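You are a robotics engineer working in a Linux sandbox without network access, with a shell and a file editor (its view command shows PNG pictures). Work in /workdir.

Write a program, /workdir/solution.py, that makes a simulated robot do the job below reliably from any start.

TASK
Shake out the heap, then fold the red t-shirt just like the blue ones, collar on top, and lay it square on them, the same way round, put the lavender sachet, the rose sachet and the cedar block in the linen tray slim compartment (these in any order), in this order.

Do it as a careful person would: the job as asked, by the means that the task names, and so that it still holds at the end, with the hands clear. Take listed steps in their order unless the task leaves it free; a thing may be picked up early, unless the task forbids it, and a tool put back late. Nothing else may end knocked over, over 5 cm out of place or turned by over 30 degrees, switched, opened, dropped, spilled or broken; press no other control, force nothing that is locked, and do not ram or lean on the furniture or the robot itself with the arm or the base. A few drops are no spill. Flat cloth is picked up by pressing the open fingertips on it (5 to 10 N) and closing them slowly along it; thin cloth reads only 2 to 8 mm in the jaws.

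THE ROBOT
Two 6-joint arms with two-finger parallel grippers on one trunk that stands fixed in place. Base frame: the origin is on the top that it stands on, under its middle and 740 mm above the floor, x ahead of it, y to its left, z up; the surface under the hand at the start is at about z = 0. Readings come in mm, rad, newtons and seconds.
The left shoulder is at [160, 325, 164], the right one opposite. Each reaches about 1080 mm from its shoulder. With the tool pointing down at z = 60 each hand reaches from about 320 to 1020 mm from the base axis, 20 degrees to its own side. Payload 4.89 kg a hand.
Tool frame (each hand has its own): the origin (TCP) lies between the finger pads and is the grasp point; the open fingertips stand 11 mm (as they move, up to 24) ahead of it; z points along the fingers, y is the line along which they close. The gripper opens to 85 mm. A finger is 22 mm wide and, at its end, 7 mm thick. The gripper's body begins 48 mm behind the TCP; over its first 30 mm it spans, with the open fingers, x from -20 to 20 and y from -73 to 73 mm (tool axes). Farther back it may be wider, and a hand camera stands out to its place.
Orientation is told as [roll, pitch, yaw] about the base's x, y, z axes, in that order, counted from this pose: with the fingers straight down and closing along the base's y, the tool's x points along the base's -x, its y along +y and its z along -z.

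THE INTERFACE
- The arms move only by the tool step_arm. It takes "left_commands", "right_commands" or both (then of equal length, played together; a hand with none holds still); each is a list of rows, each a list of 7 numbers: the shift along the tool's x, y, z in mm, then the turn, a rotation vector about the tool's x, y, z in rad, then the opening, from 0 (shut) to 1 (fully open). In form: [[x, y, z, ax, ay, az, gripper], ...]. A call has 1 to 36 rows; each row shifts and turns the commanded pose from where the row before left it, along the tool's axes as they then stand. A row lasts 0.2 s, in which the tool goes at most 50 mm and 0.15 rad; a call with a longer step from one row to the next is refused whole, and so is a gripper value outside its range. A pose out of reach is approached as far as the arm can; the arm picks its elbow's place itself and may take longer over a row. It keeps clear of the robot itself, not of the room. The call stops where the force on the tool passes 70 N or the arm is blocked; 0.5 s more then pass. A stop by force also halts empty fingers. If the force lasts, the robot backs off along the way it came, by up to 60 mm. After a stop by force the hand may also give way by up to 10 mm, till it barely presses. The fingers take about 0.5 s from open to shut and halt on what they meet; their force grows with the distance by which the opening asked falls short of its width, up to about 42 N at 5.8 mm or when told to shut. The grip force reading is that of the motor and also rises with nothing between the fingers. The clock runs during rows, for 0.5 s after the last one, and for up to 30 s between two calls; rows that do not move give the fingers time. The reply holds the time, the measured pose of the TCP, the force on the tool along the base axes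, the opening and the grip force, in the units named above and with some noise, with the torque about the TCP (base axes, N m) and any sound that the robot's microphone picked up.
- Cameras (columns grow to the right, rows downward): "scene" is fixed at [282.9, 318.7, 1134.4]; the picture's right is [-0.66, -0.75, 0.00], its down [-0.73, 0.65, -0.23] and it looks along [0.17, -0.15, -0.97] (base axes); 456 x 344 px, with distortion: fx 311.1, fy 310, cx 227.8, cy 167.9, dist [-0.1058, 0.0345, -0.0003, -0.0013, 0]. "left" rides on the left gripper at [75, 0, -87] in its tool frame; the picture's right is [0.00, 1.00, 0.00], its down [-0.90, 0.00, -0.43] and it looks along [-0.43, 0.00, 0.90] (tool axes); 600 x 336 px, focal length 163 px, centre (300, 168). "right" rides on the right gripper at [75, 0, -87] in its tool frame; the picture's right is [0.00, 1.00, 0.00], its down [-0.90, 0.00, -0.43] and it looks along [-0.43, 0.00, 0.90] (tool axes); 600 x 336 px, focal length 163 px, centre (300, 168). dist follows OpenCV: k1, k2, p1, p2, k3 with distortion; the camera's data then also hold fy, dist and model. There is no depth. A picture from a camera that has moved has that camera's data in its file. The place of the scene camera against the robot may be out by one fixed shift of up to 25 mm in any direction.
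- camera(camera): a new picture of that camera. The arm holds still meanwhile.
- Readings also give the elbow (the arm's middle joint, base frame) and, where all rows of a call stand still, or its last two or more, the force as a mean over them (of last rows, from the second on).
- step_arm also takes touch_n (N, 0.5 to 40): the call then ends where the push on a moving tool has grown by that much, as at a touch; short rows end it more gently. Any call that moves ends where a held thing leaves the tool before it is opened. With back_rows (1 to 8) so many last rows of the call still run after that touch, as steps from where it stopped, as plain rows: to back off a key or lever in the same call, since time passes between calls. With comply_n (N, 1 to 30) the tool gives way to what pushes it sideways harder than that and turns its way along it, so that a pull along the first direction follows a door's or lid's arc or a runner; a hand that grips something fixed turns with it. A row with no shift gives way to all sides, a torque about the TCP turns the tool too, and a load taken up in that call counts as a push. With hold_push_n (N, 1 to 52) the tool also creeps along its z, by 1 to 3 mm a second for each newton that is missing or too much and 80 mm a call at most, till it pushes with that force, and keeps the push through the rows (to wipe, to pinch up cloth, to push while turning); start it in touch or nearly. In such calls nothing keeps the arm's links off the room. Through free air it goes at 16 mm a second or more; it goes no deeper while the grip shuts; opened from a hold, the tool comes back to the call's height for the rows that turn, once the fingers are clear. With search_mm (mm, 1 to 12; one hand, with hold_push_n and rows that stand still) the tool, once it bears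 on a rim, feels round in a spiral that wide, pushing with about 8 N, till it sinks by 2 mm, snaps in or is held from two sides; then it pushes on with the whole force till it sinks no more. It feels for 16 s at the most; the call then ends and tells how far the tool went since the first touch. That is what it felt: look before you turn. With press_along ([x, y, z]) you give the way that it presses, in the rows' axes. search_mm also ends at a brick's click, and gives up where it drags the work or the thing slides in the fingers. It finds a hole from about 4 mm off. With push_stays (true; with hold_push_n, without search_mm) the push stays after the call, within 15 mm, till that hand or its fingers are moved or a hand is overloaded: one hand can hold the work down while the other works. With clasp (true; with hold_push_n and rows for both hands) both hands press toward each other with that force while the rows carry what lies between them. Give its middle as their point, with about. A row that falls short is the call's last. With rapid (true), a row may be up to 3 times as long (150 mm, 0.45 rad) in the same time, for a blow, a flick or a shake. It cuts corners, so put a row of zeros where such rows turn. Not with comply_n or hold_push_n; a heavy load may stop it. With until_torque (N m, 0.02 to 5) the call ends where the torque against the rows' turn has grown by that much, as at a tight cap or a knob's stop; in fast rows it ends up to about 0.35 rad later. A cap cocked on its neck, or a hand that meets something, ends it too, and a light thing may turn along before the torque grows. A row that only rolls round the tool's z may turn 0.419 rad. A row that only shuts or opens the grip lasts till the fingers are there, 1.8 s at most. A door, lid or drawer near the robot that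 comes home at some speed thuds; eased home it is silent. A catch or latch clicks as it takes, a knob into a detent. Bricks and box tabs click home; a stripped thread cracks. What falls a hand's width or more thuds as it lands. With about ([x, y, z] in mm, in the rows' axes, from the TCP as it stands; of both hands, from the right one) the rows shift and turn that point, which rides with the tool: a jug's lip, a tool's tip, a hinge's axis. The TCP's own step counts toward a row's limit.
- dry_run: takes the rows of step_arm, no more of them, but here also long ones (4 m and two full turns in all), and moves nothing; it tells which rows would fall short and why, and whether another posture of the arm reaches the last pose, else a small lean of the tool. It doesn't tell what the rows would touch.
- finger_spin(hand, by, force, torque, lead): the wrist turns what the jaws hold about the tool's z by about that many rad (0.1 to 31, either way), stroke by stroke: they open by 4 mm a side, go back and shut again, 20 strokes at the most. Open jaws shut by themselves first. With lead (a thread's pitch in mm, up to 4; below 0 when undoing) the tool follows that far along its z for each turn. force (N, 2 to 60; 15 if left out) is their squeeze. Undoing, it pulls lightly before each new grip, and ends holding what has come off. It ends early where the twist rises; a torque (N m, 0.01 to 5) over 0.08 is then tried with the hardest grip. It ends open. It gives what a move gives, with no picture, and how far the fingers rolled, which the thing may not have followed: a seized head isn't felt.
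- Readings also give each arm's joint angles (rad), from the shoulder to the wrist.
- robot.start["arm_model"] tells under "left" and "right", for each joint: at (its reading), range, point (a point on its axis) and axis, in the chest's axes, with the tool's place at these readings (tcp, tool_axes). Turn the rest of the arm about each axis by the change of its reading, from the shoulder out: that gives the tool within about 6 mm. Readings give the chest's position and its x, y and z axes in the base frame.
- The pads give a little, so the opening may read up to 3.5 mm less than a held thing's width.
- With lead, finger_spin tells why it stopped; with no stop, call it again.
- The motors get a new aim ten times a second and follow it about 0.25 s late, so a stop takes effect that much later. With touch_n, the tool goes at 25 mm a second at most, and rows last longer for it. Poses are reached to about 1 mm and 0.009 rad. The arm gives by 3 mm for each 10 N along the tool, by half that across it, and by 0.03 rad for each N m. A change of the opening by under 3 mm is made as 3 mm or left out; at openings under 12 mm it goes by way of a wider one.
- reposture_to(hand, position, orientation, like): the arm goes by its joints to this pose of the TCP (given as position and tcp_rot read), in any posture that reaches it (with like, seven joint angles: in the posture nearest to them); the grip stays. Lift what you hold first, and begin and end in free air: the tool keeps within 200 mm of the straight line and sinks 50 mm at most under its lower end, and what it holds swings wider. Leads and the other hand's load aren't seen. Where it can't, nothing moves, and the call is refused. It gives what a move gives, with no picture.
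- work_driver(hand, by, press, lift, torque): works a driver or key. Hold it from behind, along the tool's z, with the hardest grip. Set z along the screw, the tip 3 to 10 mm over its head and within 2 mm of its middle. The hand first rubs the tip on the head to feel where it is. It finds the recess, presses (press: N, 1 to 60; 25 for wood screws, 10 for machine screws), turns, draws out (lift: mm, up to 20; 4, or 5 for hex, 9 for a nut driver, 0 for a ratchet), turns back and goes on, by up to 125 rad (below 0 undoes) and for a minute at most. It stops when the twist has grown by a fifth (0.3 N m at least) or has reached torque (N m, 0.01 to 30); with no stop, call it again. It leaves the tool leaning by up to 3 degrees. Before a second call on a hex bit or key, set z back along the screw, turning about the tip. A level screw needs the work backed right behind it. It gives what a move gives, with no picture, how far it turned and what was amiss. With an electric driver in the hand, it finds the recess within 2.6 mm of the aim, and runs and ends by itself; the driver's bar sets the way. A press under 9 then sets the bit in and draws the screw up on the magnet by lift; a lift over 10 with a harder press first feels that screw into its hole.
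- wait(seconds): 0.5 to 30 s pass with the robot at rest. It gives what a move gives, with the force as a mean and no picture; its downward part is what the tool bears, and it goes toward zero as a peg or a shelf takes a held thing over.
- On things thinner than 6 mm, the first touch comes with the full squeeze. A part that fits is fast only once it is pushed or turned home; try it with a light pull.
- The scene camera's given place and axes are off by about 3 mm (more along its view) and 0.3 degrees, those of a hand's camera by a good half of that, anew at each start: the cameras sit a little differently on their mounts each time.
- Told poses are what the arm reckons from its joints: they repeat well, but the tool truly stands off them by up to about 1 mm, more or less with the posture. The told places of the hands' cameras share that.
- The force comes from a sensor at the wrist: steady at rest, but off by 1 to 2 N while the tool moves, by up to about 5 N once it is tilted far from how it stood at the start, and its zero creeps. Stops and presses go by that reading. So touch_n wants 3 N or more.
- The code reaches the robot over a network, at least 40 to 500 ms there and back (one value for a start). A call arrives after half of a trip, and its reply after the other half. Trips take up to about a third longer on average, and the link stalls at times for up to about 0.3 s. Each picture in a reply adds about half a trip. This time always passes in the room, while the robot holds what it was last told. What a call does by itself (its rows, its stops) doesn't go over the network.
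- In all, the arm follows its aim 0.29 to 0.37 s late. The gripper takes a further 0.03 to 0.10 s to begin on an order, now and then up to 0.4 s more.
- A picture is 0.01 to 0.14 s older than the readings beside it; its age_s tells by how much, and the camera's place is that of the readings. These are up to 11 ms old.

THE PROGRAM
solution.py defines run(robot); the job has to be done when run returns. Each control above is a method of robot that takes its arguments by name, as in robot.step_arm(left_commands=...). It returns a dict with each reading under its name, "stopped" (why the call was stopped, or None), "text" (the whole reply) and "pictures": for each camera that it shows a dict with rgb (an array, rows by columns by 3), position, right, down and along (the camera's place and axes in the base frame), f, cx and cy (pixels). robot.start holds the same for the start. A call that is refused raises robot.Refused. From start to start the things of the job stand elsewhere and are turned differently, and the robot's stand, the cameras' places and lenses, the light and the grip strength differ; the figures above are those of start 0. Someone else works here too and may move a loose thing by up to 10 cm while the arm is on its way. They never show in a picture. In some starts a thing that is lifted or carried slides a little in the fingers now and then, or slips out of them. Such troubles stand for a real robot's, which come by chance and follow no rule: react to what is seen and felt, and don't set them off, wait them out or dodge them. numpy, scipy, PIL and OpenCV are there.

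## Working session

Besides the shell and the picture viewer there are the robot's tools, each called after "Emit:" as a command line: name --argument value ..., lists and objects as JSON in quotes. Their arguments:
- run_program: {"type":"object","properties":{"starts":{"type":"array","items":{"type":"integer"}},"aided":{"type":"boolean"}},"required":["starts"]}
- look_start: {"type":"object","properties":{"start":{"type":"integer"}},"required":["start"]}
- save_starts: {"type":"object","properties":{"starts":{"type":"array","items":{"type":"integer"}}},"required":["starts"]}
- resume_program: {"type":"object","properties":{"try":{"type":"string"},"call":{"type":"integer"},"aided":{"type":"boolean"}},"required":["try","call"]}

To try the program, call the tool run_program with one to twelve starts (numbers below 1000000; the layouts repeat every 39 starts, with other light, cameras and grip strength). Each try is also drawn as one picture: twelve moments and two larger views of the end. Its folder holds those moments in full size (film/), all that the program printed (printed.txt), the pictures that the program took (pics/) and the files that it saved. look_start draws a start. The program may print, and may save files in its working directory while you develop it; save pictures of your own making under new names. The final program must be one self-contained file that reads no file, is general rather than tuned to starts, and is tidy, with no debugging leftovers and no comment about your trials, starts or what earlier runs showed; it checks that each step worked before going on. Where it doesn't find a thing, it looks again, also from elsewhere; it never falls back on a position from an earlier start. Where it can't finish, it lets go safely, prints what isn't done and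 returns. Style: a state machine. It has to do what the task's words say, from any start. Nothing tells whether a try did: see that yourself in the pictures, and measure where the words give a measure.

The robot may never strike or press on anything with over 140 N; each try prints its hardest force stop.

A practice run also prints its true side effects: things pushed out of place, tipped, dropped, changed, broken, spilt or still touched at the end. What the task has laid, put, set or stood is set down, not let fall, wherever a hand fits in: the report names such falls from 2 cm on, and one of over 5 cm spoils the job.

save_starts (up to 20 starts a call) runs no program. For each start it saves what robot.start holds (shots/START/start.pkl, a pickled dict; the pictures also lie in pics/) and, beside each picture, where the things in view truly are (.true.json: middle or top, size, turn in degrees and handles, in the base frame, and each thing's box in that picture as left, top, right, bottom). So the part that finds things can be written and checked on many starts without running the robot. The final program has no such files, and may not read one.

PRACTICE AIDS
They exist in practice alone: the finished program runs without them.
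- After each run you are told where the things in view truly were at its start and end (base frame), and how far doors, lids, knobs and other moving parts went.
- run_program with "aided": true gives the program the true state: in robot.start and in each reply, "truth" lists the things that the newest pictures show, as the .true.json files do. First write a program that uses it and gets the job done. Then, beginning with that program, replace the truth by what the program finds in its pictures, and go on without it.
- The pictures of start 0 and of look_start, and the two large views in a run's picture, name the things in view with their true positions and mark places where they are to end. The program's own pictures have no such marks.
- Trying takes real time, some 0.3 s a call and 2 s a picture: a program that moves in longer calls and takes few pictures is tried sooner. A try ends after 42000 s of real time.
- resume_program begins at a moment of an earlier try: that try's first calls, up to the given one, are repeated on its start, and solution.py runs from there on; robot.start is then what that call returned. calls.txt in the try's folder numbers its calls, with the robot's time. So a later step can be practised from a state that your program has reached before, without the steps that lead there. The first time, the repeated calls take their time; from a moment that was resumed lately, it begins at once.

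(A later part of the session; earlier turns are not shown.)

```bash
cd /workdir; cat dev/src/b_see.py
```

```text
# ---------------------------------------------------------------- seeing

Thing = namedtuple("Thing", "frame length width")


class PlanView:
    """Hand camera pictures laid on a level plane, as if seen from straight above."""

    def __init__(self, pictures, frame, half_size, height, pixel=2.0):
        self.frame, self.half_size, self.pixel = frame, np.array(half_size, float), pixel
        self.u = np.arange(-half_size[0], half_size[0], pixel)
        self.v = np.arange(-half_size[1], half_size[1], pixel)
        places = frame.world(*np.meshgrid(self.u, self.v))
        points = np.dstack([places, np.full(places.shape[:2], height)])
        self.rgb = np.zeros(points.shape, np.float32)
        best_slant = np.full(points.shape[:2], 1.6)
        for picture in pictures:
            rgb, slant = self._sample(picture, points)
            better = slant < best_slant
            self.rgb[better], best_slant[better] = rgb[better], slant[better]
        self.seen = best_slant < 1.6
        red, green, blue = cv2.split(cv2.GaussianBlur(self.rgb, (0, 0), 0.8))
        self.brightness = red + green + blue + 30
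        self.magenta = (red - 2 * green + blue) / self.brightness
        self.warmth = (red - blue) / self.brightness
        self.red = (self.magenta > 0.10) & (self.warmth > 0.10)

    @staticmethod
    def _sample(picture, points):
        """The picture's colours at the points, and how slantwise it sees them."""
        rays = points - picture["position"]
        depth = np.maximum(rays @ picture["along"], 1.0)
        columns = (picture["f"] * (rays @ picture["right"]) / depth + picture["cx"] - 0.5)
        rows = (picture["f"] * (rays @ picture["down"]) / depth + picture["cy"] - 0.5)
        columns, rows = columns.astype(np.float32), rows.astype(np.float32)
        clear = np.ones(picture["rgb"].shape[:2], np.uint8)
        cv2.fillPoly(clear, [GRIPPER_IN_PICTURE], 0)
        clear = cv2.remap(clear, columns, rows, cv2.INTER_NEAREST) > 0
        slant = np.hypot(rays[..., 0], rays[..., 1]) / np.abs(rays[..., 2])
        rgb = cv2.remap(picture["rgb"], columns, rows, cv2.INTER_CUBIC, borderMode=cv2.BORDER_REPLICATE)
        return rgb, np.where(clear & (depth > 20), slant, np.inf)

    def patches(self, mask, bridge=0.0):
        """The outer contours of a mask, largest first, with gaps up to bridge closed."""
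        size = int(bridge / self.pixel) | 1
        disc = cv2.getStructuringElement(cv2.MORPH_ELLIPSE, (size, size))
        mask = cv2.morphologyEx((mask & self.seen).astype(np.uint8), cv2.MORPH_CLOSE, disc)
        contours, _ = cv2.findContours(mask, cv2.RETR_EXTERNAL, cv2.CHAIN_APPROX_NONE)
        return sorted(contours, key=cv2.contourArea, reverse=True)

    def area(self, contour):
        return cv2.contourArea(contour) * self.pixel ** 2

    def inside(self, contour):
        return cv2.fillPoly(np.zeros(self.seen.shape, np.uint8), [contour], 1) > 0

    def points(self, contour):
        return self.frame.world(*(contour[:, 0] * self.pixel - self.half_size).T)

    def contour(self, points):
        pixels = (np.transpose(self.frame.local(points)) + self.half_size) / self.pixel
        return np.round(pixels).astype(np.int32)[:, None]

    def is_whole(self, contour):
        """Whether the patch lies clear of everything that the pictures miss."""
        seen = cv2.erode(self.seen.astype(np.uint8), np.ones((5, 5), np.uint8), borderValue=0)
        return bool(seen[contour[:, 0, 1], contour[:, 0, 0]].all())

    def red_shirt(self):
        """The contour of the red shirt, or None."""
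        patches = self.patches(self.red, bridge=18)
        return patches[0] if patches and self.area(patches[0]) > 10000 else None

    def print_area(self, contour):
        """How much of the pale print on the shirt's front shows."""
        hull = self.inside(cv2.convexHull(contour))
        white = (self.warmth < 0.08) & (self.brightness > 1.3 * np.median(self.brightness[hull]))
        core = cv2.erode(hull.astype(np.uint8), np.ones((15, 15), np.uint8)) > 0
        return (white & core & self.inside(contour)).sum() * self.pixel ** 2


def bounding_box(points):
    """The smallest rectangle round the points, its frame along the longer side."""
    centre, (a, b), degrees = cv2.minAreaRect(points.astype(np.float32))
    angle = np.radians(degrees) + (np.pi / 2 if b > a else 0)
    return Thing(Frame(centre, angle), max(a, b), min(a, b))


def farthest_pair(points):
    hull = cv2.convexHull(points.astype(np.float32))[:, 0].astype(float)
    gaps = np.linalg.norm(hull[:, None] - hull[None], axis=2)
    return hull[list(np.unravel_index(gaps.argmax(), gaps.shape))]


def find_pile(view):
    """The outline of the folded blue shirts in a frame heading from collar to fold, or None."""
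    for contour in view.patches((view.warmth < -0.04) & (view.magenta > -0.025), bridge=8):
        points = view.points(contour)
        box = bounding_box(points)
        if (180 < box.length < 290 and 140 < box.width < 240 and view.is_whole(contour)
                and view.area(contour) > 0.8 * box.length * box.width):
            ways = [Outline(points, box.frame.moved(turn=turn)).squared() for turn in (0, np.pi)]
            return max(ways, key=neckline_depth)
    return None


def neckline_depth(outline):
    """How far the middle of the near end is scooped out between two collar points."""
    def near(offsets):
        return np.array([outline.ends(v)[0] for v in offsets])

    points = [near(side * np.arange(38, 66, 4)).min() for side in (1, -1)]
    return near(np.arange(-20, 21, 5)).mean() - np.mean(points)


def find_slot(picture, guess):
    """The frame of the slim compartment, fitted to its four bright walls near a guess, or None."""
    def best_pair(light, places, spacing):
        beside = np.array([np.roll(light, shift, axis=1) for shift in (8, -8)])
        ridges = light - 0.7 * beside.max(axis=0) - 0.3 * beside.min(axis=0)
        ridge = np.percentile(ridges, 30, axis=0)
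        half = int(round(spacing / 2))
        score = np.where(np.abs(places) < 35, np.roll(ridge, half) + np.roll(ridge, -half), -np.inf)
        return score.max(), places[score.argmax()]

    fits = []
    for turn in np.radians(np.arange(-6, 6.1, 1.0)):
        view = PlanView([picture], guess.moved(turn=turn), (90, 180), RIM_HEIGHT, pixel=1.0)
        light = np.log(view.brightness)
        score_u, u = best_pair(light[np.abs(view.v) < 115], view.u, SLOT_WIDTH + WALL)
        score_v, v = best_pair(light[:, np.abs(view.u - u + 10) < 44].T, view.v, SLOT_LENGTH + WALL)
        fits.append((score_u, score_v, view.frame.moved(u, v)))
    score_u, score_v, frame = max(fits, key=lambda fit: fit[0])
    return frame if score_u > 0.2 and score_v > 0.08 else None


def find_small_things(picture, centre):
    """The sachets and the block that a picture shows round a place, by name."""
    view = PlanView([picture], Frame(centre), (260, 400), THING_HEIGHT / 2, pixel=1.0)
    wood = view.seen & (view.warmth > 0.06) & (np.abs(view.magenta + 0.025) < 0.045)
    if not wood.any():
        return {}
    wood &= view.brightness >= np.median(view.brightness[wood])
    magenta = cv2.GaussianBlur(view.magenta, (0, 0), 1.2) - np.median(view.magenta[wood])
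    warmth = view.warmth - np.median(view.warmth[wood])
    tinted = cv2.morphologyEx((magenta > 0.06).astype(np.uint8), cv2.MORPH_OPEN, np.ones((7, 7)))
    masks = {name: np.zeros_like(view.seen) for name in SMALL_THINGS}
    for contour in view.patches(tinted > 0):
        if 200 < view.area(contour) < 5000:
            inside = view.inside(contour)
            tint = np.median(magenta[inside]), np.median(warmth[inside])
            unlike, name = min((distance(kind.tint, tint), name) for name, kind in SMALL_THINGS.items())
            masks[name] |= inside & (unlike < 0.11)
    found = {}
    for name, kind in SMALL_THINGS.items():
        fits = [fit_box(view.points(contour), kind, picture["position"])
                for contour in view.patches(masks[name], bridge=13)
                if view.area(contour) > 800 and view.is_whole(contour)]
        frame, misfit = min(fits, key=lambda fit: fit[1], default=(None, np.inf))
        if misfit < 7:
            found[name] = Thing(frame, kind.length, kind.width)
    return found


def fit_box(points, kind, eye):
    """The frame of a box with this silhouette at half its height, and the misfit of its shape."""
    directions = heading(np.radians(np.arange(0, 180, 5))).T
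    high, low = (points @ directions.T).max(axis=0), (points @ directions.T).min(axis=0)
    centre = np.linalg.lstsq(directions, (high + low) / 2, rcond=None)[0]
    smear = (centre - eye[:2]) * THING_HEIGHT / (eye[2] - THING_HEIGHT / 2)
    breadth = high - low - 0.7 * np.abs(directions @ smear)
    fits = []
    for angle in np.radians(np.arange(0, 180, 1.5)):
        frame = Frame(centre, angle)
        rounding = 10.0
        expected = ((kind.length - rounding) * np.abs(directions @ frame.along)
                    + (kind.width - rounding) * np.abs(directions @ frame.across) + rounding)
        error = breadth - expected
        fits.append((np.std(error) + 0.4 * abs(error.mean()), frame))
    misfit, frame = min(fits, key=lambda fit: fit[0])
    return frame, misfit
```

```bash
cd /workdir; cat dev/src/c_shirt.py
```

```text
# ---------------------------------------------------------------- the shirt's shapes

Shirt = namedtuple("Shirt", "points print_area")
WAIST = np.arange(50, 221, 10)                  # stations from the hem, below the sleeves
BODY = np.r_[30:231:20, 370, 375, 380]          # and those at the shoulders


def corners_to_shake(places, way):
    """Two corners among places on the shirt, the left hand's first, as frames heading into it.

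    A heap or a rope is taken by its ends, a wider shape by one end and a third corner.
    The way (0 or 1) picks that end, and the hand that takes the nearer of two corners in line.
    """
    def left_first(pair):
        return sorted(pair, key=lambda place: (0.3 if way else -0.3) * place[0] - place[1])

    ends = left_first(farthest_pair(places))
    offsets = np.abs(Frame(ends[0], bearing(ends[1] - ends[0])).local(places)[1])
    pair, middle = ends, np.mean(ends, axis=0)
    if offsets.max() > 150:
        third = places[offsets.argmax()]
        pair, middle = left_first([ends[way], third]), np.mean([*ends, third], axis=0)
    return [Frame(corner, bearing(middle - corner)) for corner in pair]


def rear_edge(shirt, angle=0.0):
    """The outline in a frame that heads near an angle from between the two corners behind."""
    u, v = Frame((0, 0), angle).local(shirt.points)
    left, right = (shirt.points[np.argmin(u - side * v)] for side in (1, -1))
    return Outline(shirt.points, Frame((left + right) / 2, bearing(left - right) - np.pi / 2))


def from_hem(outline):
    """The outline with its frame moved along itself to the hem."""
    return outline.moved(np.median([outline.ends(v)[0] for v in np.arange(-60, 61, 10)]))


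def toward_collar(body, collar):
    """The outline in a frame from the hem through the middle of the waist and a (u, v)."""
    return from_hem(body.moved(70, 0, bearing(collar - (70, 0))))


def open_hem(shirt):
    """The outline in a frame that heads inward from the hem, if that lies open, or None."""
    fits = []
    for angle in np.radians(np.arange(0, 360, 45)):
        outline = rear_edge(shirt, angle)
        misfit = max(abs(np.ptp(outline.sides(u)) - SHIRT_WIDTH) for u in (25, 60, 100))
        bow = max(abs(outline.ends(v)[0]) for v in np.arange(-100, 101, 20))
        if misfit < 45 and bow < 35 and outline.length > 150:
            fits.append((2 * misfit + bow, outline))
    return min(fits, key=lambda fit: fit[0])[1] if fits else None


def flat_shirt(shirt):
    """The outline in a frame from hem to collar, if the shirt lies flat, or None."""
    body = rear_edge(shirt).aligned(WAIST)
    outline = toward_collar(body, body.collar())
    shoulders = [outline.ends(side * 120)[1] for side in (1, -1)]
    half_widths = np.array([outline.reach(side, WAIST) for side in (1, -1)])
    is_flat = (abs(outline.collar()[0] - SHIRT_LENGTH) < 30
               and abs(distance(outline.tip(1), outline.tip(-1)) - COLLAR_WIDTH) < 28
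               and min(shoulders) > outline.collar()[0] - 60
               and np.abs(half_widths - SHIRT_WIDTH / 2).max() < 22)
    return outline if is_flat else None


def is_folded_in(outline, side):
    return (outline.length > SHIRT_LENGTH - 40
            and -30 < np.percentile(outline.reach(side, BODY), 20) - FOLD_WIDTH / 2 < 45)


def half_folded(shirt):
    """The outline in a frame from hem to collar, if the right side is folded in, or None."""
    body = rear_edge(shirt).aligned(WAIST, left_share=1).moved(v=-SHIRT_WIDTH / 2)
    outline = toward_collar(body, body.tip(1) - (0, COLLAR_WIDTH / 2))
    is_spread = np.abs(outline.reach(1, WAIST) - SHIRT_WIDTH / 2).max() < 22
    return outline if is_spread and is_folded_in(outline, -1) else None


def folded_strip(shirt):
    """The outline in a frame from hem to collar, if both sides are folded in, or None."""
    outline = from_hem(rear_edge(shirt).aligned(BODY, left_share=0).moved(v=FOLD_WIDTH / 2))
    is_straight = np.abs(outline.reach(-1, BODY) - FOLD_WIDTH / 2).max() < 22
    return outline if is_straight and is_folded_in(outline, 1) else None


def stray_part(outline, side):
    """The tip of what sticks out past a side fold, as a frame heading inward, and by how much."""
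    crease = np.clip(np.median(outline.reach(side, BODY)), FOLD_WIDTH / 2, FOLD_WIDTH / 2 + 12)
    return side_grip(outline, side, 0), (side * outline.v).max() - crease


def side_grip(outline, side, bias):
    """The frame, heading inward, where the outline reaches most to one side and, by bias, ahead."""
    reach = side * outline.v + bias * outline.u
    place = outline.points[reach > reach.max() - 2].mean(axis=0)
    return Frame(place, outline.frame.angle - side * np.pi / 2)


def folded_packet(points, angle, slack):
    """The outline in a frame at its middle, heading near an angle, if it is folded up, or None."""
    outline = Outline(points, Frame(points.mean(axis=0), angle)).squared()
    is_packet = (-25 < outline.length - FOLD_LENGTH < slack + 12
                 and -20 < outline.width() - FOLD_WIDTH < slack)
    return outline if is_packet else None


def overhang(outline, pile):
    """How far the collar end, the fold and the sides stand out beyond those of the pile."""
    u, v = pile.frame.local(outline.points)
    return (np.array([-u.min(), u.max(), -v.min(), v.max()])
            - np.repeat([pile.length, pile.width()], 2) / 2 - PILE_FRINGE)
```

```bash
cd /workdir; cat dev/src/d_job.py
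```

```text
# ---------------------------------------------------------------- the job

class Step(Enum):
    SURVEY = "find the red shirt and the pile"
    SHAKE_OUT = "shake out the heap"
    TURN_FACE_DOWN = "turn the shirt face down"
    SPREAD = "spread the shirt"
    FOLD_RIGHT = "fold in the right side"
    FOLD_LEFT = "fold in the left side"
    FOLD_HEM = "fold up the hem"
    STACK = "lay the shirt on the pile"
    SQUARE_UP = "square the shirt with the pile"
    STOW = "put the sachets and the block in the slim compartment"
    DONE = "done"


class Setback(Exception):
    """Something did not work out; the job goes on at the step named, else at the same one."""

    def __init__(self, trouble, step=None):
        super().__init__(trouble)
        self.step = step


def require(condition, trouble, step=None):
    if not condition:
        raise Setback(trouble, step)


class Job:
    """One method for each step. Each checks what the step before left and names the next."""

    def __init__(self, robot):
        self.arms = Arms(robot)
        self.pile = None            # the outline of the blue shirts
        self.slot = None            # the frame of the slim compartment
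        self.lane = None            # the frame of the clear strip of table where the shirt is folded
        self.shirt_place = None
        self.shirt_pictures = None  # kept until the shirt is touched
        self.things_left = list(SMALL_THINGS)
        self.count = Counter()      # how often each step was tried and each remedy used
        self.flaws = []

    # Looking.

    def survey(self):
        pictures = []
        for x, y in ((480, 300), (360, 200), (600, 420), (560, 20), (400, -150)):
            self.arms.travel({LEFT: aimed(LEFT, (x, y), 439, 0, OPEN),
                              RIGHT: aimed(RIGHT, (x - 70, y - 400), 439, 0, OPEN)})
            pictures += [self.arms.picture(hand) for hand in HANDS]
            view = PlanView(pictures, Frame((600, 100)), (520, 800), PILE_HEIGHT - 10, pixel=3.0)
            self.pile, contour = find_pile(view) or self.pile, view.red_shirt()
            if self.pile and contour is not None:
                self.shirt_place, self.shirt_pictures = view.points(contour).mean(axis=0), None
                tray_side = self.pile.frame.world(np.array([-150, 215]), -TRAY_WIDTH / 2)
                self.lane = Frame((LANE_START, min(-140, tray_side[:, 1].min() - LANE_HALF_WIDTH)))
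                return Step.SHAKE_OUT
        raise Setback("the red shirt or the pile is not in sight")

    def look_at_shirt(self, thickness=6.0, height=340.0):
        """The red shirt as it lies now."""
        for rise in (0, 40, 80):
            if not self.shirt_pictures:
                x, y = np.clip(self.shirt_place[0], 340, 620), self.shirt_place[1]
                self.arms.travel({hand: aimed(hand, (x, y + 110 * side), height + rise,
                                              -side * np.pi / 2, OPEN)
                                  for hand, side in SIDE.items()})
                self.shirt_pictures = [self.arms.picture(hand) for hand in HANDS]
            view = PlanView(self.shirt_pictures, Frame(self.shirt_place), (450, 450),
                            self.ground(self.shirt_place) + thickness)
            contour = view.red_shirt()
            if contour is not None:
                self.shirt_place = view.points(contour).mean(axis=0)
                if view.is_whole(contour):
                    return Shirt(view.points(contour), view.print_area(contour))
            self.shirt_pictures = None
        raise Setback("the red shirt is not in sight", Step.SURVEY)

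    def picture_of_pile(self, rise=0.0):
        frame = self.pile.frame
        place = frame.world(0, -40)
        self.arms.move({LEFT: aimed(LEFT, place, 290 + rise, frame.angle - np.pi / 2, OPEN),
                        RIGHT: aimed(RIGHT, (500, min(-250, place[1] - 420)), 290, np.pi / 2, OPEN)})
        return self.arms.picture(LEFT)

    def look_at_pile(self):
        for rise in (0, 80):
            view = PlanView([self.picture_of_pile(rise)], self.pile.frame, (260, 240),
                            PILE_HEIGHT - 10, pixel=1.5)
            pile = find_pile(view)
            if pile:
                self.pile = pile
                return
        raise Setback("the pile is not in sight", Step.SURVEY)

    def lies_as_seen(self, hand, place, points, surface):
        """Whether the cloth under a hovering hand still has the outline that was seen."""
        view = PlanView([self.arms.picture(hand)], Frame(place), (40, 40), surface + 6)
        differs = view.seen & (view.red != view.inside(view.contour(points)))
        return differs.sum() < 0.35 * view.seen.sum()

    def tray(self):
        slot = self.slot or self.pile.frame.moved(PILE_TO_SLOT)
        return Thing(slot.moved(SLOT_WIDTH / 2 + WALL - TRAY_LENGTH / 2), TRAY_LENGTH, TRAY_WIDTH)

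    def ground(self, place):
        """The height to expect under cloth at a place."""
        return PILE_HEIGHT if clearance(place, self.tray()) < 0 else 0.0

    def grippable(self, shirt):
        """The places on the shirt where no finger meets the tray: well beside it or on the pile."""
        beside = shirt.points[clearance(shirt.points, self.tray()) > 30]
        grid = self.pile.frame.world(*np.mgrid[-80:81:20, -60:61:20].reshape(2, -1))
        polygon = shirt.points.astype(np.float32)
        above = [place for place in grid if cv2.pointPolygonTest(polygon, tuple(place), True) > 15]
        return np.array([*beside, *above])

    # Handling the cloth.

    def take(self, points, grips, pinch, yaw=0.0, splay=0.0, thickness=0.0):
        """Pinch the shirt, seen with this outline, at frames on its edge that head inward.

        The hands keep near a yaw, their cameras splayed apart. After a miss they take more.
        """
        deeper = 6 * (self.count["misses"] % 3)
        places = {hand: grip.world(pinch.inset + deeper, 0) for hand, grip in grips.items()}
        lean, toward = lean_clear_of_body(places)

        def pose(hand, rise):
            across = toward if lean else grips[hand].angle - np.pi / 2
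            return aimed(hand, places[hand], self.ground(places[hand]) + thickness + rise,
                         nearest_turn(across, yaw - SIDE[hand] * splay), pinch.opening + deeper,
                         lean, toward)

        self.shirt_pictures = None
        require(self.arms.travel({hand: pose(hand, HOVER) if hand in grips
                                  else shifted(self.arms.pose(hand), [0, 200 * side, 0])
                                  for hand, side in SIDE.items()}),
                "the hands did not get above the shirt")
        require(all(self.lies_as_seen(hand, place, points, self.ground(place) + thickness)
                    for hand, place in places.items()), "the shirt has been moved")
        caught = self.arms.pinch({hand: pose(hand, 0) for hand in grips}, pinch.push)
        self.count["misses"] = 0 if caught else self.count["misses"] + 1
        require(caught, "the pinch did not catch the cloth")

    def take_end(self, outline, end, spacing, pinch, thickness):
        """Pinch the near (0) or the far (1) end of an outline with the hands side by side."""
        offsets = {hand: side * spacing / 2 * np.sign(outline.frame.along[0])
                   for hand, side in SIDE.items()}
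        self.take(outline.points, {hand: outline.frame.moved(outline.ends(v)[end], v, end * np.pi)
                                   for hand, v in offsets.items()},
                  pinch, splay=np.pi / 2, thickness=thickness)

    def carry(self, *waypoints, **options):
        arrived = self.arms.move(*waypoints, **options)
        require(self.arms.holds_cloth(), "the shirt slipped out of the fingers")
        require(arrived, "the hands were stopped on their way")

    def lift_and_shake(self, points, left, right, pinch, stretch, turn=0.0):
        """Take the shirt at two grips, hang it over the lane, draw it taut and shake it."""
        turn += nearest_turn(np.pi / 2 - bearing(left.origin - right.origin), 0, 2 * np.pi)
        self.take(points, {LEFT: left, RIGHT: right}, pinch, yaw=-turn / 2, splay=0.25)
        self.arms.tighten()
        self.shirt_place = self.lane.world(210, 0)
        self.carry(self.arms.displaced([0, 0, 130], 0), *self.arms.abreast(self.lane, HANG))
        widest = min(distance(left.origin, right.origin) + stretch, 2 * LANE_HALF_WIDTH)
        self.arms.move(*self.arms.abreast(self.lane, HANG, widest), touch_n=3)
        require(self.arms.holds_cloth(), "the shirt slipped out of the fingers")
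        span = distance(self.arms.tip(LEFT), self.arms.tip(RIGHT)) - 15
        self.carry(*self.arms.abreast(self.lane, SHAKE, span), step=145, rapid=True)

    def lift_by_hem(self, turn=0.0):
        hem = open_hem(self.look_at_shirt())
        require(hem, "the hem does not lie open", Step.SHAKE_OUT)
        right, left = (hem.frame.moved(hem.ends(v)[0] + 2, v) for v in hem.sides(20) + (24, -24))
        if hem.frame.along[0] < -0.5:
            left, right = right, left
        self.lift_and_shake(hem.points, left, right, EDGE_PINCH, 40, turn)

    def lay(self, frame, course):
        self.carry(*self.arms.abreast(frame, course))
        self.arms.let_go(STROKE * np.sign(course[-1][0] - course[0][0]) * frame.along)

    def turn_over(self, axis, rest):
        """Swing the pinched edge over a line, the u axis of a frame, and let go at a height."""
        starts = {hand: axis.local(self.arms.tip(hand)[:2]) for hand in self.arms.pinching()}
        radius = max((v for _, v in starts.values()), key=abs)
        arc = [{hand: aimed(hand, axis.world(u, v * np.cos(angle)),
                            6 + 0.8 * abs(v) * np.sin(angle) + (rest - 6) * angle / np.pi,
                            self.arms.yaw(hand), 0)
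                for hand, (u, v) in starts.items()}
               for angle in np.linspace(0, np.pi, int(6 + abs(radius) / 22))[1:]]
        require(self.arms.move(*arc) or self.arms.move(*arc[len(arc) // 2:]),
                "the hands were stopped on their way")
        self.arms.let_go(-np.sign(radius) * STROKE * axis.across)

    def fold_side(self, outline, side):
        """Fold one side in, held at the hem and at the sleeve."""
        hem = outline.frame.moved(38, side * outline.reach(side, [38])[0], -side * np.pi / 2)
        self.take(outline.points, {LEFT: hem, RIGHT: side_grip(outline, side, SLEEVE_BIAS)}, EDGE_PINCH)
        self.turn_over(outline.frame.moved(v=side * (FOLD_WIDTH / 2 + FOLD_ALLOWANCE)), rest=14)

    def tuck_in(self, outline, side):
        """Fold in what sticks out past a side fold. False if that is not called for."""
        grip, excess = stray_part(outline, side)
        if excess < 11 or self.count["tucks"] >= 4:
            return False
        self.count["tucks"] += 1
        pinch = EDGE_PINCH if excess > 35 else TIP_PINCH
        self.take(outline.points, {LEFT if side > 0 else RIGHT: grip}, pinch)
        self.turn_over(grip.moved(max(excess - FOLD_ALLOWANCE, 30), turn=np.pi / 2), rest=16)
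        return True

    def lay_on_pile(self, packet):
        """Lift the packet, heading from collar to fold, by the fold and lay it on face up."""
        self.take_end(packet, 1, 130, PACKET_PINCH, thickness=12)
        hanging = packet.length - PACKET_PINCH.inset
        rise = PILE_HEIGHT + hanging + 32 - self.arms.tip(LEFT)[2]
        self.carry(self.arms.displaced(np.append(-0.7 * hanging * packet.frame.along, rise), 0))
        frame = self.pile.frame.moved(packet.length / 2 - PACKET_PINCH.inset - FOLD_SPRING)
        course = ((-hanging, hanging + 32), (-hanging, hanging + 30), (-hanging, hanging + 2),
                  (-15, 33), (0, 13))
        poses = [{hand: aimed(hand, frame.world(u, side * 65), PILE_HEIGHT + height,
                              frame.angle - side * np.pi / 2, 0) for hand, side in SIDE.items()}
                 for u, height in course]
        self.carry(poses[0])
        self.shirt_place = self.pile.frame.origin
        self.carry(*poses[1:], step=30)
        self.release_fold(frame.along)

    def release_fold(self, outward):
        self.arms.let_go()

    # The steps with the shirt.

    def shake_out(self):
        shirt = self.look_at_shirt(height=320)
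        places = self.grippable(shirt)
        require(len(places) > 8, "the shirt lies where it cannot be gripped")
        left, right = corners_to_shake(places, self.count[Step.SHAKE_OUT] % 2)
        self.lift_and_shake(shirt.points, left, right, TIP_PINCH, 2 * LANE_HALF_WIDTH)
        self.lay(self.lane, LAY_AWAY)
        return Step.SPREAD

    def turn_face_down(self):
        self.lift_by_hem(np.pi / 2)
        self.lay(self.lane.moved(150, turn=np.pi / 2), LAY_ACROSS)
        return Step.SPREAD

    def spread(self):
        self.lift_by_hem()
        self.lay(self.lane, LAY_TOWARD)
        self.count["spreads"] += 1
        return Step.FOLD_RIGHT

    def fold_right(self):
        shirt = self.look_at_shirt()
        outline = flat_shirt(shirt)
        require(outline, "the shirt does not lie flat",
                Step.SPREAD if self.count["spreads"] % 2 else Step.SHAKE_OUT)
        require(shirt.print_area < 600, "the shirt lies face up", Step.TURN_FACE_DOWN)
        self.fold_side(outline, -1)
        return Step.FOLD_LEFT

    def fold_left(self):
        outline = half_folded(self.look_at_shirt())
        require(outline, "the right side is not folded in", Step.FOLD_RIGHT)
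        if self.tuck_in(outline, -1):
            return Step.FOLD_LEFT
        self.fold_side(outline, 1)
        return Step.FOLD_HEM

    def fold_hem(self):
        strip = folded_strip(self.look_at_shirt(thickness=8))
        require(strip, "the sides are not folded in", Step.FOLD_LEFT)
        if self.tuck_in(strip, 1) or self.tuck_in(strip, -1):
            return Step.FOLD_HEM
        strip = strip.aligned(BODY)
        self.take_end(strip, 0, 136, EDGE_PINCH, thickness=5)
        line = strip.collar()[0] - FOLD_LENGTH - FOLD_ALLOWANCE - 4
        self.turn_over(strip.frame.moved(line, turn=np.pi / 2), rest=28)
        self.shirt_place = strip.frame.world(line + FOLD_LENGTH / 2, 0)
        return Step.STACK

    def stack(self):
        self.look_at_pile()
        packet = folded_packet(self.look_at_shirt(thickness=12, height=240).points, np.pi, 28)
        require(packet, "the shirt is not folded to size", Step.FOLD_HEM)
        self.lay_on_pile(packet)
        return Step.SQUARE_UP

    def square_up(self):
        view = PlanView([self.picture_of_pile(20)], self.pile.frame, (300, 260), PILE_HEIGHT + 12)
        contour = view.red_shirt()
        require(contour is not None, "the red shirt is not on the pile", Step.SURVEY)
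        packet = folded_packet(view.points(contour), self.pile.frame.angle, 50)
        require(packet, "the red shirt has come unfolded", Step.SHAKE_OUT)
        edges = overhang(packet, self.pile)
        excess = max(edges.max() - MOST_OVERHANG, -edges.min() - MOST_SHORTFALL)
        offset = np.abs(edges[::2] - edges[1::2]).max() / 2
        is_askew = abs(nearest_turn(packet.frame.angle - self.pile.frame.angle, 0)) > MOST_SKEW
        if (is_askew or excess > -1 and offset > 5) and self.count["fresh lays"] < 2:
            self.count["fresh lays"] += 1
            self.lay_on_pile(packet)
            return Step.SQUARE_UP
        require(excess < 5 or self.count[Step.STACK] > 2, "the fold is not neat", Step.SHAKE_OUT)
        if excess > 0 or is_askew:
            self.flaws.append("the red shirt does not lie square on the pile")
        return Step.STOW

    # The sachets and the block.

    def look_at_slot(self):
        """Find the slim compartment. Gives the things that show in and near it."""
        guess = self.slot or self.pile.frame.moved(PILE_TO_SLOT)
        for back, height in ((0, 240), (40, 300), (-40, 300)):
            self.arms.move({LEFT: aimed(LEFT, guess.world(-back, 0), height, guess.angle, OPEN)})
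            picture = self.arms.picture(LEFT)
            slot = find_slot(picture, guess)
            if slot:
                self.slot = slot
                return find_small_things(picture, slot.world(100, 0))
        raise Setback("the slim compartment is not in sight")

    def look_for_things(self):
        """Where the things are, by name, looked for from more places while one is missing."""
        things = self.look_at_slot()
        for u, v in ((130, 0), (130, 160), (130, -160), (230, 0), (-160, 0)):
            if len(things) == len(SMALL_THINGS):
                break
            place = self.slot.world(u, v)
            self.arms.move({LEFT: aimed(LEFT, place, 230, self.slot.angle, OPEN)})
            things = {**find_small_things(self.arms.picture(LEFT), place), **things}
        return things

    def is_stowed(self, thing):
        u, v = self.slot.local(corners(thing))
        return np.abs(u).max() < SLOT_WIDTH / 2 + 7 and np.abs(v).max() < SLOT_LENGTH / 2 + 7

    def berth(self, name, things):
        """The free place in the compartment that is nearest to the thing's own, as a frame."""
        taken = [self.slot.local(thing.frame.origin)[1]
                 for thing in things.values() if self.is_stowed(thing)]

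        def merit(v):
            room = min([66.0] + [abs(v - other) for other in taken])
            return room - 0.01 * abs(v - SMALL_THINGS[name].berth)

        return self.slot.moved(v=max(range(-78, 79), key=merit))

    def plan_grip(self, name, things):
        """The frame (fingers closing along v) and the breadth of the grip with most room."""
        thing = things[name]
        obstacles = [self.tray()] + [other for key, other in things.items() if key != name]
        grips = []
        for turn, breadth, preference in ((np.pi / 2, thing.length, 3), (0, thing.width, 0)):
            frame = Frame(thing.frame.origin, nearest_turn(thing.frame.angle + turn, self.slot.angle))
            fingers = np.array([frame.world(u, side * (breadth / 2 + GRIP_ROOM + v))
                                for u in (-12, -4, 4, 12) for v in (0, 8, 16) for side in (1, -1)])
            room = min(clearance(fingers, obstacle).min() for obstacle in obstacles)
            merit = min(room, 5) + preference - 4 * self.count[name, breadth]
            grips.append((merit, frame, breadth))
        return max(grips, key=lambda grip: grip[0])[1:]

    def pick(self, name, things):
        """Grip a thing once it is seen to lie under the hand. Gives the grip's frame and breadth."""
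        frame, breadth = self.plan_grip(name, things)
        require(self.arms.move({LEFT: aimed(LEFT, frame.origin, 70, frame.angle, OPEN)}),
                f"the hand did not get above the {name}")
        seen = find_small_things(self.arms.picture(LEFT), frame.origin)
        require(name in seen and distance(seen[name].frame.origin, frame.origin) < 25,
                f"the {name} is not where it was")
        frame, breadth = self.plan_grip(name, {**things, **seen})
        pose = aimed(LEFT, frame.origin, GRIP_HEIGHT, frame.angle, breadth)
        require(self.arms.move({LEFT: shifted(pose, [0, 0, 26], breadth + 2 * GRIP_ROOM)}),
                f"the {name} is out of reach")
        if not self.arms.move({LEFT: shifted(pose, 0, breadth + 2 * GRIP_ROOM)}, touch_n=6):
            self.count[name, breadth] += 1
            raise Setback("a finger came down on something")
        self.arms.move({LEFT: shifted(pose, 0, breadth - 12)})
        require(self.holds_thing(breadth), f"the fingers missed the {name}")
        return frame, breadth

    def holds_thing(self, breadth):
        return abs(self.arms.width(LEFT) - breadth) < 7

    def lower_into(self, grip, frame, berth, breadth):
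        """Carry the held thing to its berth and lower it. True once it stands on the floor there."""
        over = shifted(grip, [0, 0, CARRY_RISE])
        for u, v in ((0, 0), (6, 0), (-6, 0), (0, 6), (0, -6), (12, 0), (-12, 0)):
            goal = carried(grip, frame, berth.moved(u, v))
            arrived = self.arms.move({LEFT: over}, {LEFT: shifted(goal, [0, 0, CARRY_RISE])})
            require(self.holds_thing(breadth), "the thing slipped out of the fingers")
            require(arrived, "the hand was stopped on its way")
            over = self.arms.pose(LEFT)
            self.arms.move({LEFT: shifted(goal, [0, 0, TRAY_FLOOR - 4])}, touch_n=4)
            if self.arms.pose(LEFT).position[2] < goal.position[2] + TRAY_FLOOR + 8:
                return True
        self.arms.move({LEFT: over}, {LEFT: shifted(grip, [0, 0, CARRY_RISE])})
        return False

    def stow(self):
        things = self.look_for_things()
        self.things_left = [name for name in SMALL_THINGS
                            if name not in things or not self.is_stowed(things[name])]
        if not self.things_left:
            return Step.DONE
        in_sight = [name for name in self.things_left if name in things]
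        require(in_sight, f"the {self.things_left[0]} is not in sight")
        name = min(in_sight, key=lambda name: distance(things[name].frame.origin, self.slot.origin))
        frame, breadth = self.pick(name, things)
        require(self.lower_into(self.arms.pose(LEFT), frame, self.berth(name, things), breadth),
                f"the {name} does not go into the compartment")
        opened = shifted(self.arms.pose(LEFT), 0, self.arms.width(LEFT) + 8)
        self.arms.move({LEFT: opened})
        self.arms.move({LEFT: shifted(opened, [0, 0, 50])})
        return Step.STOW

    # Setbacks.

    def trail_down(self, side, rise):
        """Lay the hanging shirt in the lane, aslant toward the side of the hand that has it."""
        span = min(220, distance(self.arms.tip(LEFT), self.arms.tip(RIGHT)))
        frame = self.lane.moved(50, -90 * side, 0.5 * side).moved(v=-side * span / 2)
        self.shirt_place = self.lane.world(210, 0)
        self.arms.move(self.arms.displaced([0, 0, rise], 0), *self.arms.abreast(frame, LAY_AWAY, span))

    def free_hands(self):
        """Lay down whatever is held, let go of it and raise the hands."""
        holding = [hand for hand in HANDS if self.arms.holds_anything(hand)]
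        lowest = min((self.arms.tip(hand)[2] for hand in holding), default=0)
        if lowest > 120 and len(self.arms.pinching()) == 2:
            self.trail_down(np.mean([SIDE[hand] for hand in holding]), max(0, 400 - lowest))
        elif lowest > 15:
            poses = {hand: self.arms.pose(hand) for hand in holding}
            self.arms.move(raised(poses, 6 - lowest), touch_n=4)
        poses = {hand: shifted(self.arms.pose(hand), 0, min(OPEN, max(38, self.arms.width(hand) + 9)))
                 for hand in HANDS}
        self.arms.move(poses)
        self.arms.move({hand: shifted(pose, [0, 0, max(0, 130 - self.arms.tip(hand)[2])])
                        for hand, pose in poses.items()})


def lean_clear_of_body(places):
    """The lean, and its bearing, that keeps the wrists over these places off the shoulders."""
    inward = min((SHOULDER_AXIS[hand][:2] - place for hand, place in places.items()), key=np.linalg.norm)
    lack = BODY_RADIUS - np.linalg.norm(inward)
    return np.arcsin(np.clip(lack / (TOOL_LENGTH + 23), 0, 0.55)), bearing(inward)


def corners(thing):
    return thing.frame.world(np.array([1, 1, -1, -1]) * thing.length / 2,
                             np.array([1, -1, 1, -1]) * thing.width / 2)


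def clearance(points, thing):
    """The distances of points from a thing's sides, below zero inside it."""
    u, v = thing.frame.local(points)
    return np.maximum(np.abs(u) - thing.length / 2, np.abs(v) - thing.width / 2)


MOST_TRIES = {Step.SURVEY: 3, Step.STOW: 14}


def run(robot):
    job = Job(robot)
    step = Step.SURVEY
    while step is not Step.DONE and job.count[step] < MOST_TRIES.get(step, 10):
        job.count[step] += 1
        try:
            step = getattr(job, step.name.lower())()
        except Setback as setback:
            print(f"Setback ({step.value}): {setback}.")
            job.free_hands()
            step = setback.step or step
    job.free_hands()
    steps = list(Step)
    for undone in steps[steps.index(step):-1]:
        print(f"Not done: {undone.value}.")
    for flaw in job.flaws:
        print(f"Not done: {flaw}.")
```

```bash
cd /workdir; cat dev/src/z_dev.py dev/src/x_r5.py dev/src/x_r4.py; cat dev/q1.py dev/q3.py dev/q4.py; ls runs
```

```text
# ================================================================ development only
import os, time, pickle
T0 = time.time(); LOG = open('log.txt', 'w'); SID = int(os.getcwd().split('start')[-1].split('_')[0])
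def log(*a): print(*a, file=LOG, flush=True)
def fm(v): return str(np.round(v).astype(int).tolist()).replace(' ', '')
class Out(BaseException): pass
GUARD = 8000
CUR = ['start', 0]
def truth_line(T):
    out = []
    for t in T or []:
        if t['name'] == 'red t-shirt' and not CUR[0].startswith('stow'): out.append(f"oc{fm(t['own_corners'])} n{fm(t['neck'])} {t['lies_open']} z{t['top_z']}")
        if t['name'] in SMALL_THINGS and CUR[0].startswith('stow'): out.append(f"{t['name'][:3]}{fm(t['centre'])}y{t['yaw']:.0f}t{t['tilt']}")
    return ' '.join(out)
_play = Arms.play
def play(self, rows, **o):
    if time.time() - T0 > GUARD: raise Out
    ok = _play(self, rows, **o); r = self.reading
    extra = [l for l in r.get('text', '').split('\n') if not l.startswith(('time', 'left_', 'right_', 'chest', 'left joints', 'right joints'))]
    log(f"  t{r['time']:.1f} R{time.time()-T0:.0f} n{len(next(iter(rows.values())))}", ','.join(o), *[f"{h[0]}{fm(self.tip(h))} F{fm(r[h+'_force'])} w{self.width(h)} g{r[h+'_grasp_force']}" for h in rows], '' if ok else 'NOTOK', ' '.join(extra)[:130])
    s = truth_line(r.get('truth'))
    if s: log('      ', s)
    return ok
Arms.play = play
def picture(self, hand):
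    r = self.robot.camera(camera=hand); CUR[1] += 1
    pickle.dump({'pic': r['pictures'][hand], 'truth': r.get('truth')}, open(f'p{CUR[1]:02d}_{CUR[0]}_{hand}.pkl', 'wb'))
    log(f'   pic {CUR[1]} {hand}', truth_line(r.get('truth')) if CUR[0].startswith('stow') else '')
    return r['pictures'][hand]
Arms.picture = picture
def traced(name):
    f = getattr(Job, name)
    def g(self):
        CUR[0] = name; log('==', name)
        try: return f(self)
        except Setback as e: log('!! setback', e); raise
    setattr(Job, name, g)
_look = Job.look_at_shirt
def look_at_shirt(self, *a, **k):
    fresh = not self.shirt_pictures; s = _look(self, *a, **k)
    if fresh:
        v = PlanView(self.shirt_pictures, Frame((s.points.min(0) + s.points.max(0)) / 2), (260, 260), 6, 1.25)
        cv2.imwrite(f'v{CUR[1]:02d}_{CUR[0]}.png', v.rgb.clip(0, 255).astype('u1').transpose(1, 0, 2)[::-1, ::-1, ::-1])
    return s
Job.look_at_shirt = look_at_shirt
_pop = Job.picture_of_pile
def picture_of_pile(self, *a):
    p = _pop(self, *a)
    if CUR[0] == 'square_up':
        v = PlanView([p], self.pile.frame, (208, 208), 58, 1.0); im = v.rgb.clip(0, 255).astype('u1').transpose(1, 0, 2)[::-1, ::-1, ::-1].copy()
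        cv2.rectangle(im, (208 - 95, 208 - 115), (208 + 95, 208 + 115), (0, 255, 0), 1); cv2.imwrite(f'v{CUR[1]:02d}_{CUR[0]}.png', im)
    return p
Job.picture_of_pile = picture_of_pile
_las = Job.lies_as_seen
def lies_as_seen(self, hand, place, points, surface):
    p = self.arms.picture(hand); view = PlanView([p], Frame(place), (40, 40), surface + 6)
    d = (view.seen & (view.red != view.inside(view.contour(points)))).sum() / max(1, view.seen.sum()); log(f'   differs {d:.2f} seen {view.seen.mean():.2f}')
    return d < 0.35
Job.lies_as_seen = lies_as_seen
_oh = overhang
def overhang(o, p):
    e = _oh(o, p); log('   overhang', fm(e), 'size', round(o.length), round(o.width()), 'pile', round(p.length), round(p.width()), 'turn %.1f' % np.degrees(o.frame.angle - p.frame.angle)); return e
def desc(o, us): return 'ang %.1f' % np.degrees(o.frame.angle) + ' o' + fm(o.frame.origin) + ' tips' + fm([o.tip(1), o.tip(-1)]) + ' sides' + fm([o.sides(u) for u in us]) + ' len %.0f' % o.length
def logged(name, us):
    f = globals()[name]
    def g(*a):
        o = f(*a); log('  ', name, o and desc(o, us)); return o
    globals()[name] = g
US = (15, 40, 120, 220, 290, 350, 380)
for _n in ('flat_shirt', 'half_folded', 'folded_strip'): logged(_n, US)
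logged('open_hem', (25, 60, 100)); logged('folded_packet', (-95, -60, 0, 60, 95))
_sp = stray_part
def stray_part(o, side):
    g, e = _sp(o, side); log('   stray', side, round(e), fm(o.frame.local(g.origin))); return g, e
_run = run
def run(robot):
    for s in list(Step)[:-1]: traced(s.name.lower())
    try: _run(robot)
    except Out: log('guard')
    log('end')
REL = {  # (outward shift, rise, opening) waypoints
 'A': ((0, 0, 14), (12, 5, 38), (12, 80, 38)),
 'B': ((0, 0, 14), (0, 10, 20), (0, 80, 30)),
 'C': ((0, 0, 14), (12, 4, 38), (32, 6, 38), (32, 80, 38)),
 'D': ((0, 5, 0), (0, 5, 16), (20, 10, 30), (20, 80, 30)),
}
KEY = 'ABCD'[SID % 4]; log('release', KEY); FOLD_SPRING = 17; GUARD = 5600
def release_fold(self, outward):
    self.arms.move(*[self.arms.displaced(np.append(s * outward, r), o) for s, r, o in REL[KEY]])
Job.release_fold = release_fold
VAR = {
 12: dict(k=0.4, fl=212), 13: dict(k=0.0, fl=212), 14: dict(k=0.4, fl=204), 15: dict(k=0.0, fl=204),
 16: dict(k=0.4, fl=212), 17: dict(k=0.4, fl=208),
 18: dict(k=0.4, fl=212, drop=('fold_right', RIGHT)), 19: dict(k=0.4, fl=204, drop=('fold_left', LEFT)),
 20: dict(k=0.4, fl=212, drop=('shake_out', RIGHT), stop=1), 21: dict(k=0.4, fl=212, drop=('shake_out', LEFT), stop=1),
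 22: dict(k=0.4, fl=212, drop=('spread', RIGHT), stop=1), 23: dict(k=0.4, fl=212, flip=1, stop=1),
}.get(SID % 39, dict(k=0.4, fl=212))
log(VAR); SLEEVE_BIAS, FOLD_LENGTH = VAR['k'], VAR['fl']
GUARD = 6000
def open_hand(arms, hand):
    VAR.pop('drop'); log('   FORCED SLIP', hand)
    arms.move({hand: shifted(arms.pose(hand), 0, 30)}); arms.move({hand: shifted(arms.pose(hand), [0, 0, 40], 30)}); arms.move({hand: shifted(arms.pose(hand), 0, 0)})
_carry = Job.carry
def carry(self, *w, **o):
    _carry(self, *w, **o)
    if VAR.get('drop', (0,))[0] == CUR[0]:
        open_hand(self.arms, VAR['drop'][1]); raise Setback('forced slip')
Job.carry = carry
_to = Job.turn_over
def turn_over(self, *a, **k):
    if VAR.get('drop', (0,))[0] == CUR[0]: open_hand(self.arms, VAR['drop'][1])
    _to(self, *a, **k)
Job.turn_over = turn_over
if VAR.get('stop'):
    def fold_side(self, *a): log('FLAT AND FACE DOWN'); raise Out
    Job.fold_side = fold_side
if VAR.get('flip'):
    _spread = Job.spread
    def spread(self): return self.turn_face_down() if VAR.pop('flip', 0) else _spread(self)
    Job.spread = spread
import re,glob,sys,pickle,json,numpy as np
for d in sorted(glob.glob(f'/workdir/runs/{sys.argv[1]}_start*')):
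    L=open(d+'/log.txt').read().split('\n')
    T=json.load(open(d+'/pics/000_scene.true.json'))['things'] if glob.glob(d+'/pics/000_scene.true.json') else pickle.load(open(sorted(glob.glob(d+'/p*_stack_left.pkl') or glob.glob(d+'/p01*'))[0],'rb'))['truth']
    P=[t for t in T if t['name'].startswith('folded') and t['centre'][2]>30]
    if not P or '== square_up' not in L: continue
    c=np.array(P[0]['centre'][:2]);a=np.radians(P[0]['yaw']-90);al=np.array([np.cos(a),np.sin(a)]);ac=np.array([-al[1],al[0]])
    i0=L.index('== stack');i1=L.index('== square_up');S=[(L[i],L[i+1]) for i in range(i0,i1) if L[i].startswith('  t')]
    out=[]
    for k,(l,t) in enumerate(S[-6:]):
        g=lambda h:np.array(json.loads(re.search(' '+h+r'(\[[^\]]*\])',l)[1]),float)
        lf,rt=g('l'),g('r');oc=np.array(json.loads(re.search(r'oc(\[\[.*?\]\])',t)[1]));n=np.array(json.loads(re.search(r' n(\[.*?\])',t)[1]))
        e=(lf-rt)[:2]/np.linalg.norm((lf-rt)[:2]);m=(lf+rt)/2
        if k: out.append('%d/%d'%((n-m)[:2]@e,(oc[:2].mean(0)-m)[:2]@e))
    w=re.findall(r'w([\d.]+) g([\d.]+)',S[-2][0])
    print(d[-3:],'pile',c.round(),round(np.degrees(a)),'neck/hem v: pinch,lift,carry,lay,rel',*out,'| final neck uv',round((n[:2]-c)@al),round((n[:2]-c)@ac),'hem w',round(abs((oc[0]-oc[1])[:2]@ac)),w)
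import sys;sys.path.insert(0,'/workdir/dev');from t5 import *
for d in sorted(glob.glob(f'/workdir/runs/{sys.argv[1]}_*')):
    fs=sorted(glob.glob(d+'/p*_stack_left.pkl'))
    if not fs: continue
    D=pickle.load(open(fs[0],'rb'));P=[t for t in D['truth'] if t['name'].startswith('folded') and t['centre'][2]>30][0];F=Frame(P['centre'],np.radians(P['yaw']-90))
    pile=find_pile(PlanView([D['pic']],F,(260,240),38,1.5));out=[]
    for v in sorted(glob.glob(d+'/v*square_up.png')):
        n=int(os.path.basename(v)[1:].split('_')[0]);D=pickle.load(open(glob.glob(f'{d}/p{n:02d}_*')[0],'rb'));t=D['truth'][0]
        view=PlanView([D['pic']],pile.frame,(300,260),60);pts=view.points(view.red_shirt());o=Outline(pts,pile.frame.moved(turn=np.pi))
        out.append('true %d seen %d (%s %s) %s'%(F.local(t['neck'][:2])[1],-o.collar()[1],o.tip(1).round(),o.tip(-1).round(),overhang(o,pile).round()))
    print(d[-3:],'pile v %.0f a %.1f'%(F.local(pile.frame.origin)[1],np.degrees(pile.frame.angle-F.angle)%360),*out,sep=' | ')
import sys;sys.path.insert(0,'/workdir/dev');from t5 import *
def collar_offset(outline):
    rough = max(range(-57, 58, 3), key=lambda v: neckline_depth(outline.moved(v=v)))
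    return rough, round(rough - outline.moved(v=rough, turn=np.pi).collar()[1]), round(neckline_depth(outline.moved(v=rough)))
for d in sorted(glob.glob(f'/workdir/runs/01[124]_*')):
    fs=sorted(glob.glob(d+'/p*_stack_left.pkl'))
    if not fs: continue
    D=pickle.load(open(fs[0],'rb'));P=[t for t in D['truth'] if t['name'].startswith('folded') and t['centre'][2]>30][0];F=Frame(P['centre'],np.radians(P['yaw']-90))
    pile=find_pile(PlanView([D['pic']],F,(260,240),38,1.5));out=[]
    for v in sorted(glob.glob(d+'/v*square_up.png')):
        n=int(os.path.basename(v)[1:].split('_')[0]);D=pickle.load(open(glob.glob(f'{d}/p{n:02d}_*')[0],'rb'));t=D['truth'][0]
        view=PlanView([D['pic']],pile.frame,(300,260),60);pts=view.points(view.red_shirt());o=Outline(pts,pile.frame)
        out.append('%d:%s'%(F.local(t['neck'][:2])[1],collar_offset(o)))
    print(d[-3:],*out,end='; ')
002_start1
004_start0
005_start0
005_start1
006_start0
006_start1
006_start12
006_start16
006_start2
006_start3
006_start4
006_start5
006_start6
006_start7
006_start8
006_start9
007_start0
007_start1
007_start2
008_start0
008_start1
008_start10
008_start13
008_start17
008_start2
008_start20
008_start26
008_start3
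008_start30
008_start7
008_start8
009_start14
009_start15
009_start19
009_start20
009_start23
009_start24
009_start3
009_start30
009_start33
009_start37
009_start6
009_start8
010_start40
010_start42
010_start43
010_start44
010_start46
010_start49
010_start51
010_start55
010_start57
010_start60
010_start63
010_start76
011_start78
011_start79
011_start80
011_start81
011_start82
011_start83
011_start84
011_start85
011_start86
011_start87
011_start88
011_start89
012_start100
012_start101
012_start90
012_start91
012_start92
012_start93
012_start94
012_start95
012_start96
012_start97
012_start98
012_start99
013_start83
014_start102
014_start103
014_start104
014_start105
014_start106
014_start107
014_start108
014_start109
014_start110
014_start111
014_start114
014_start129
```

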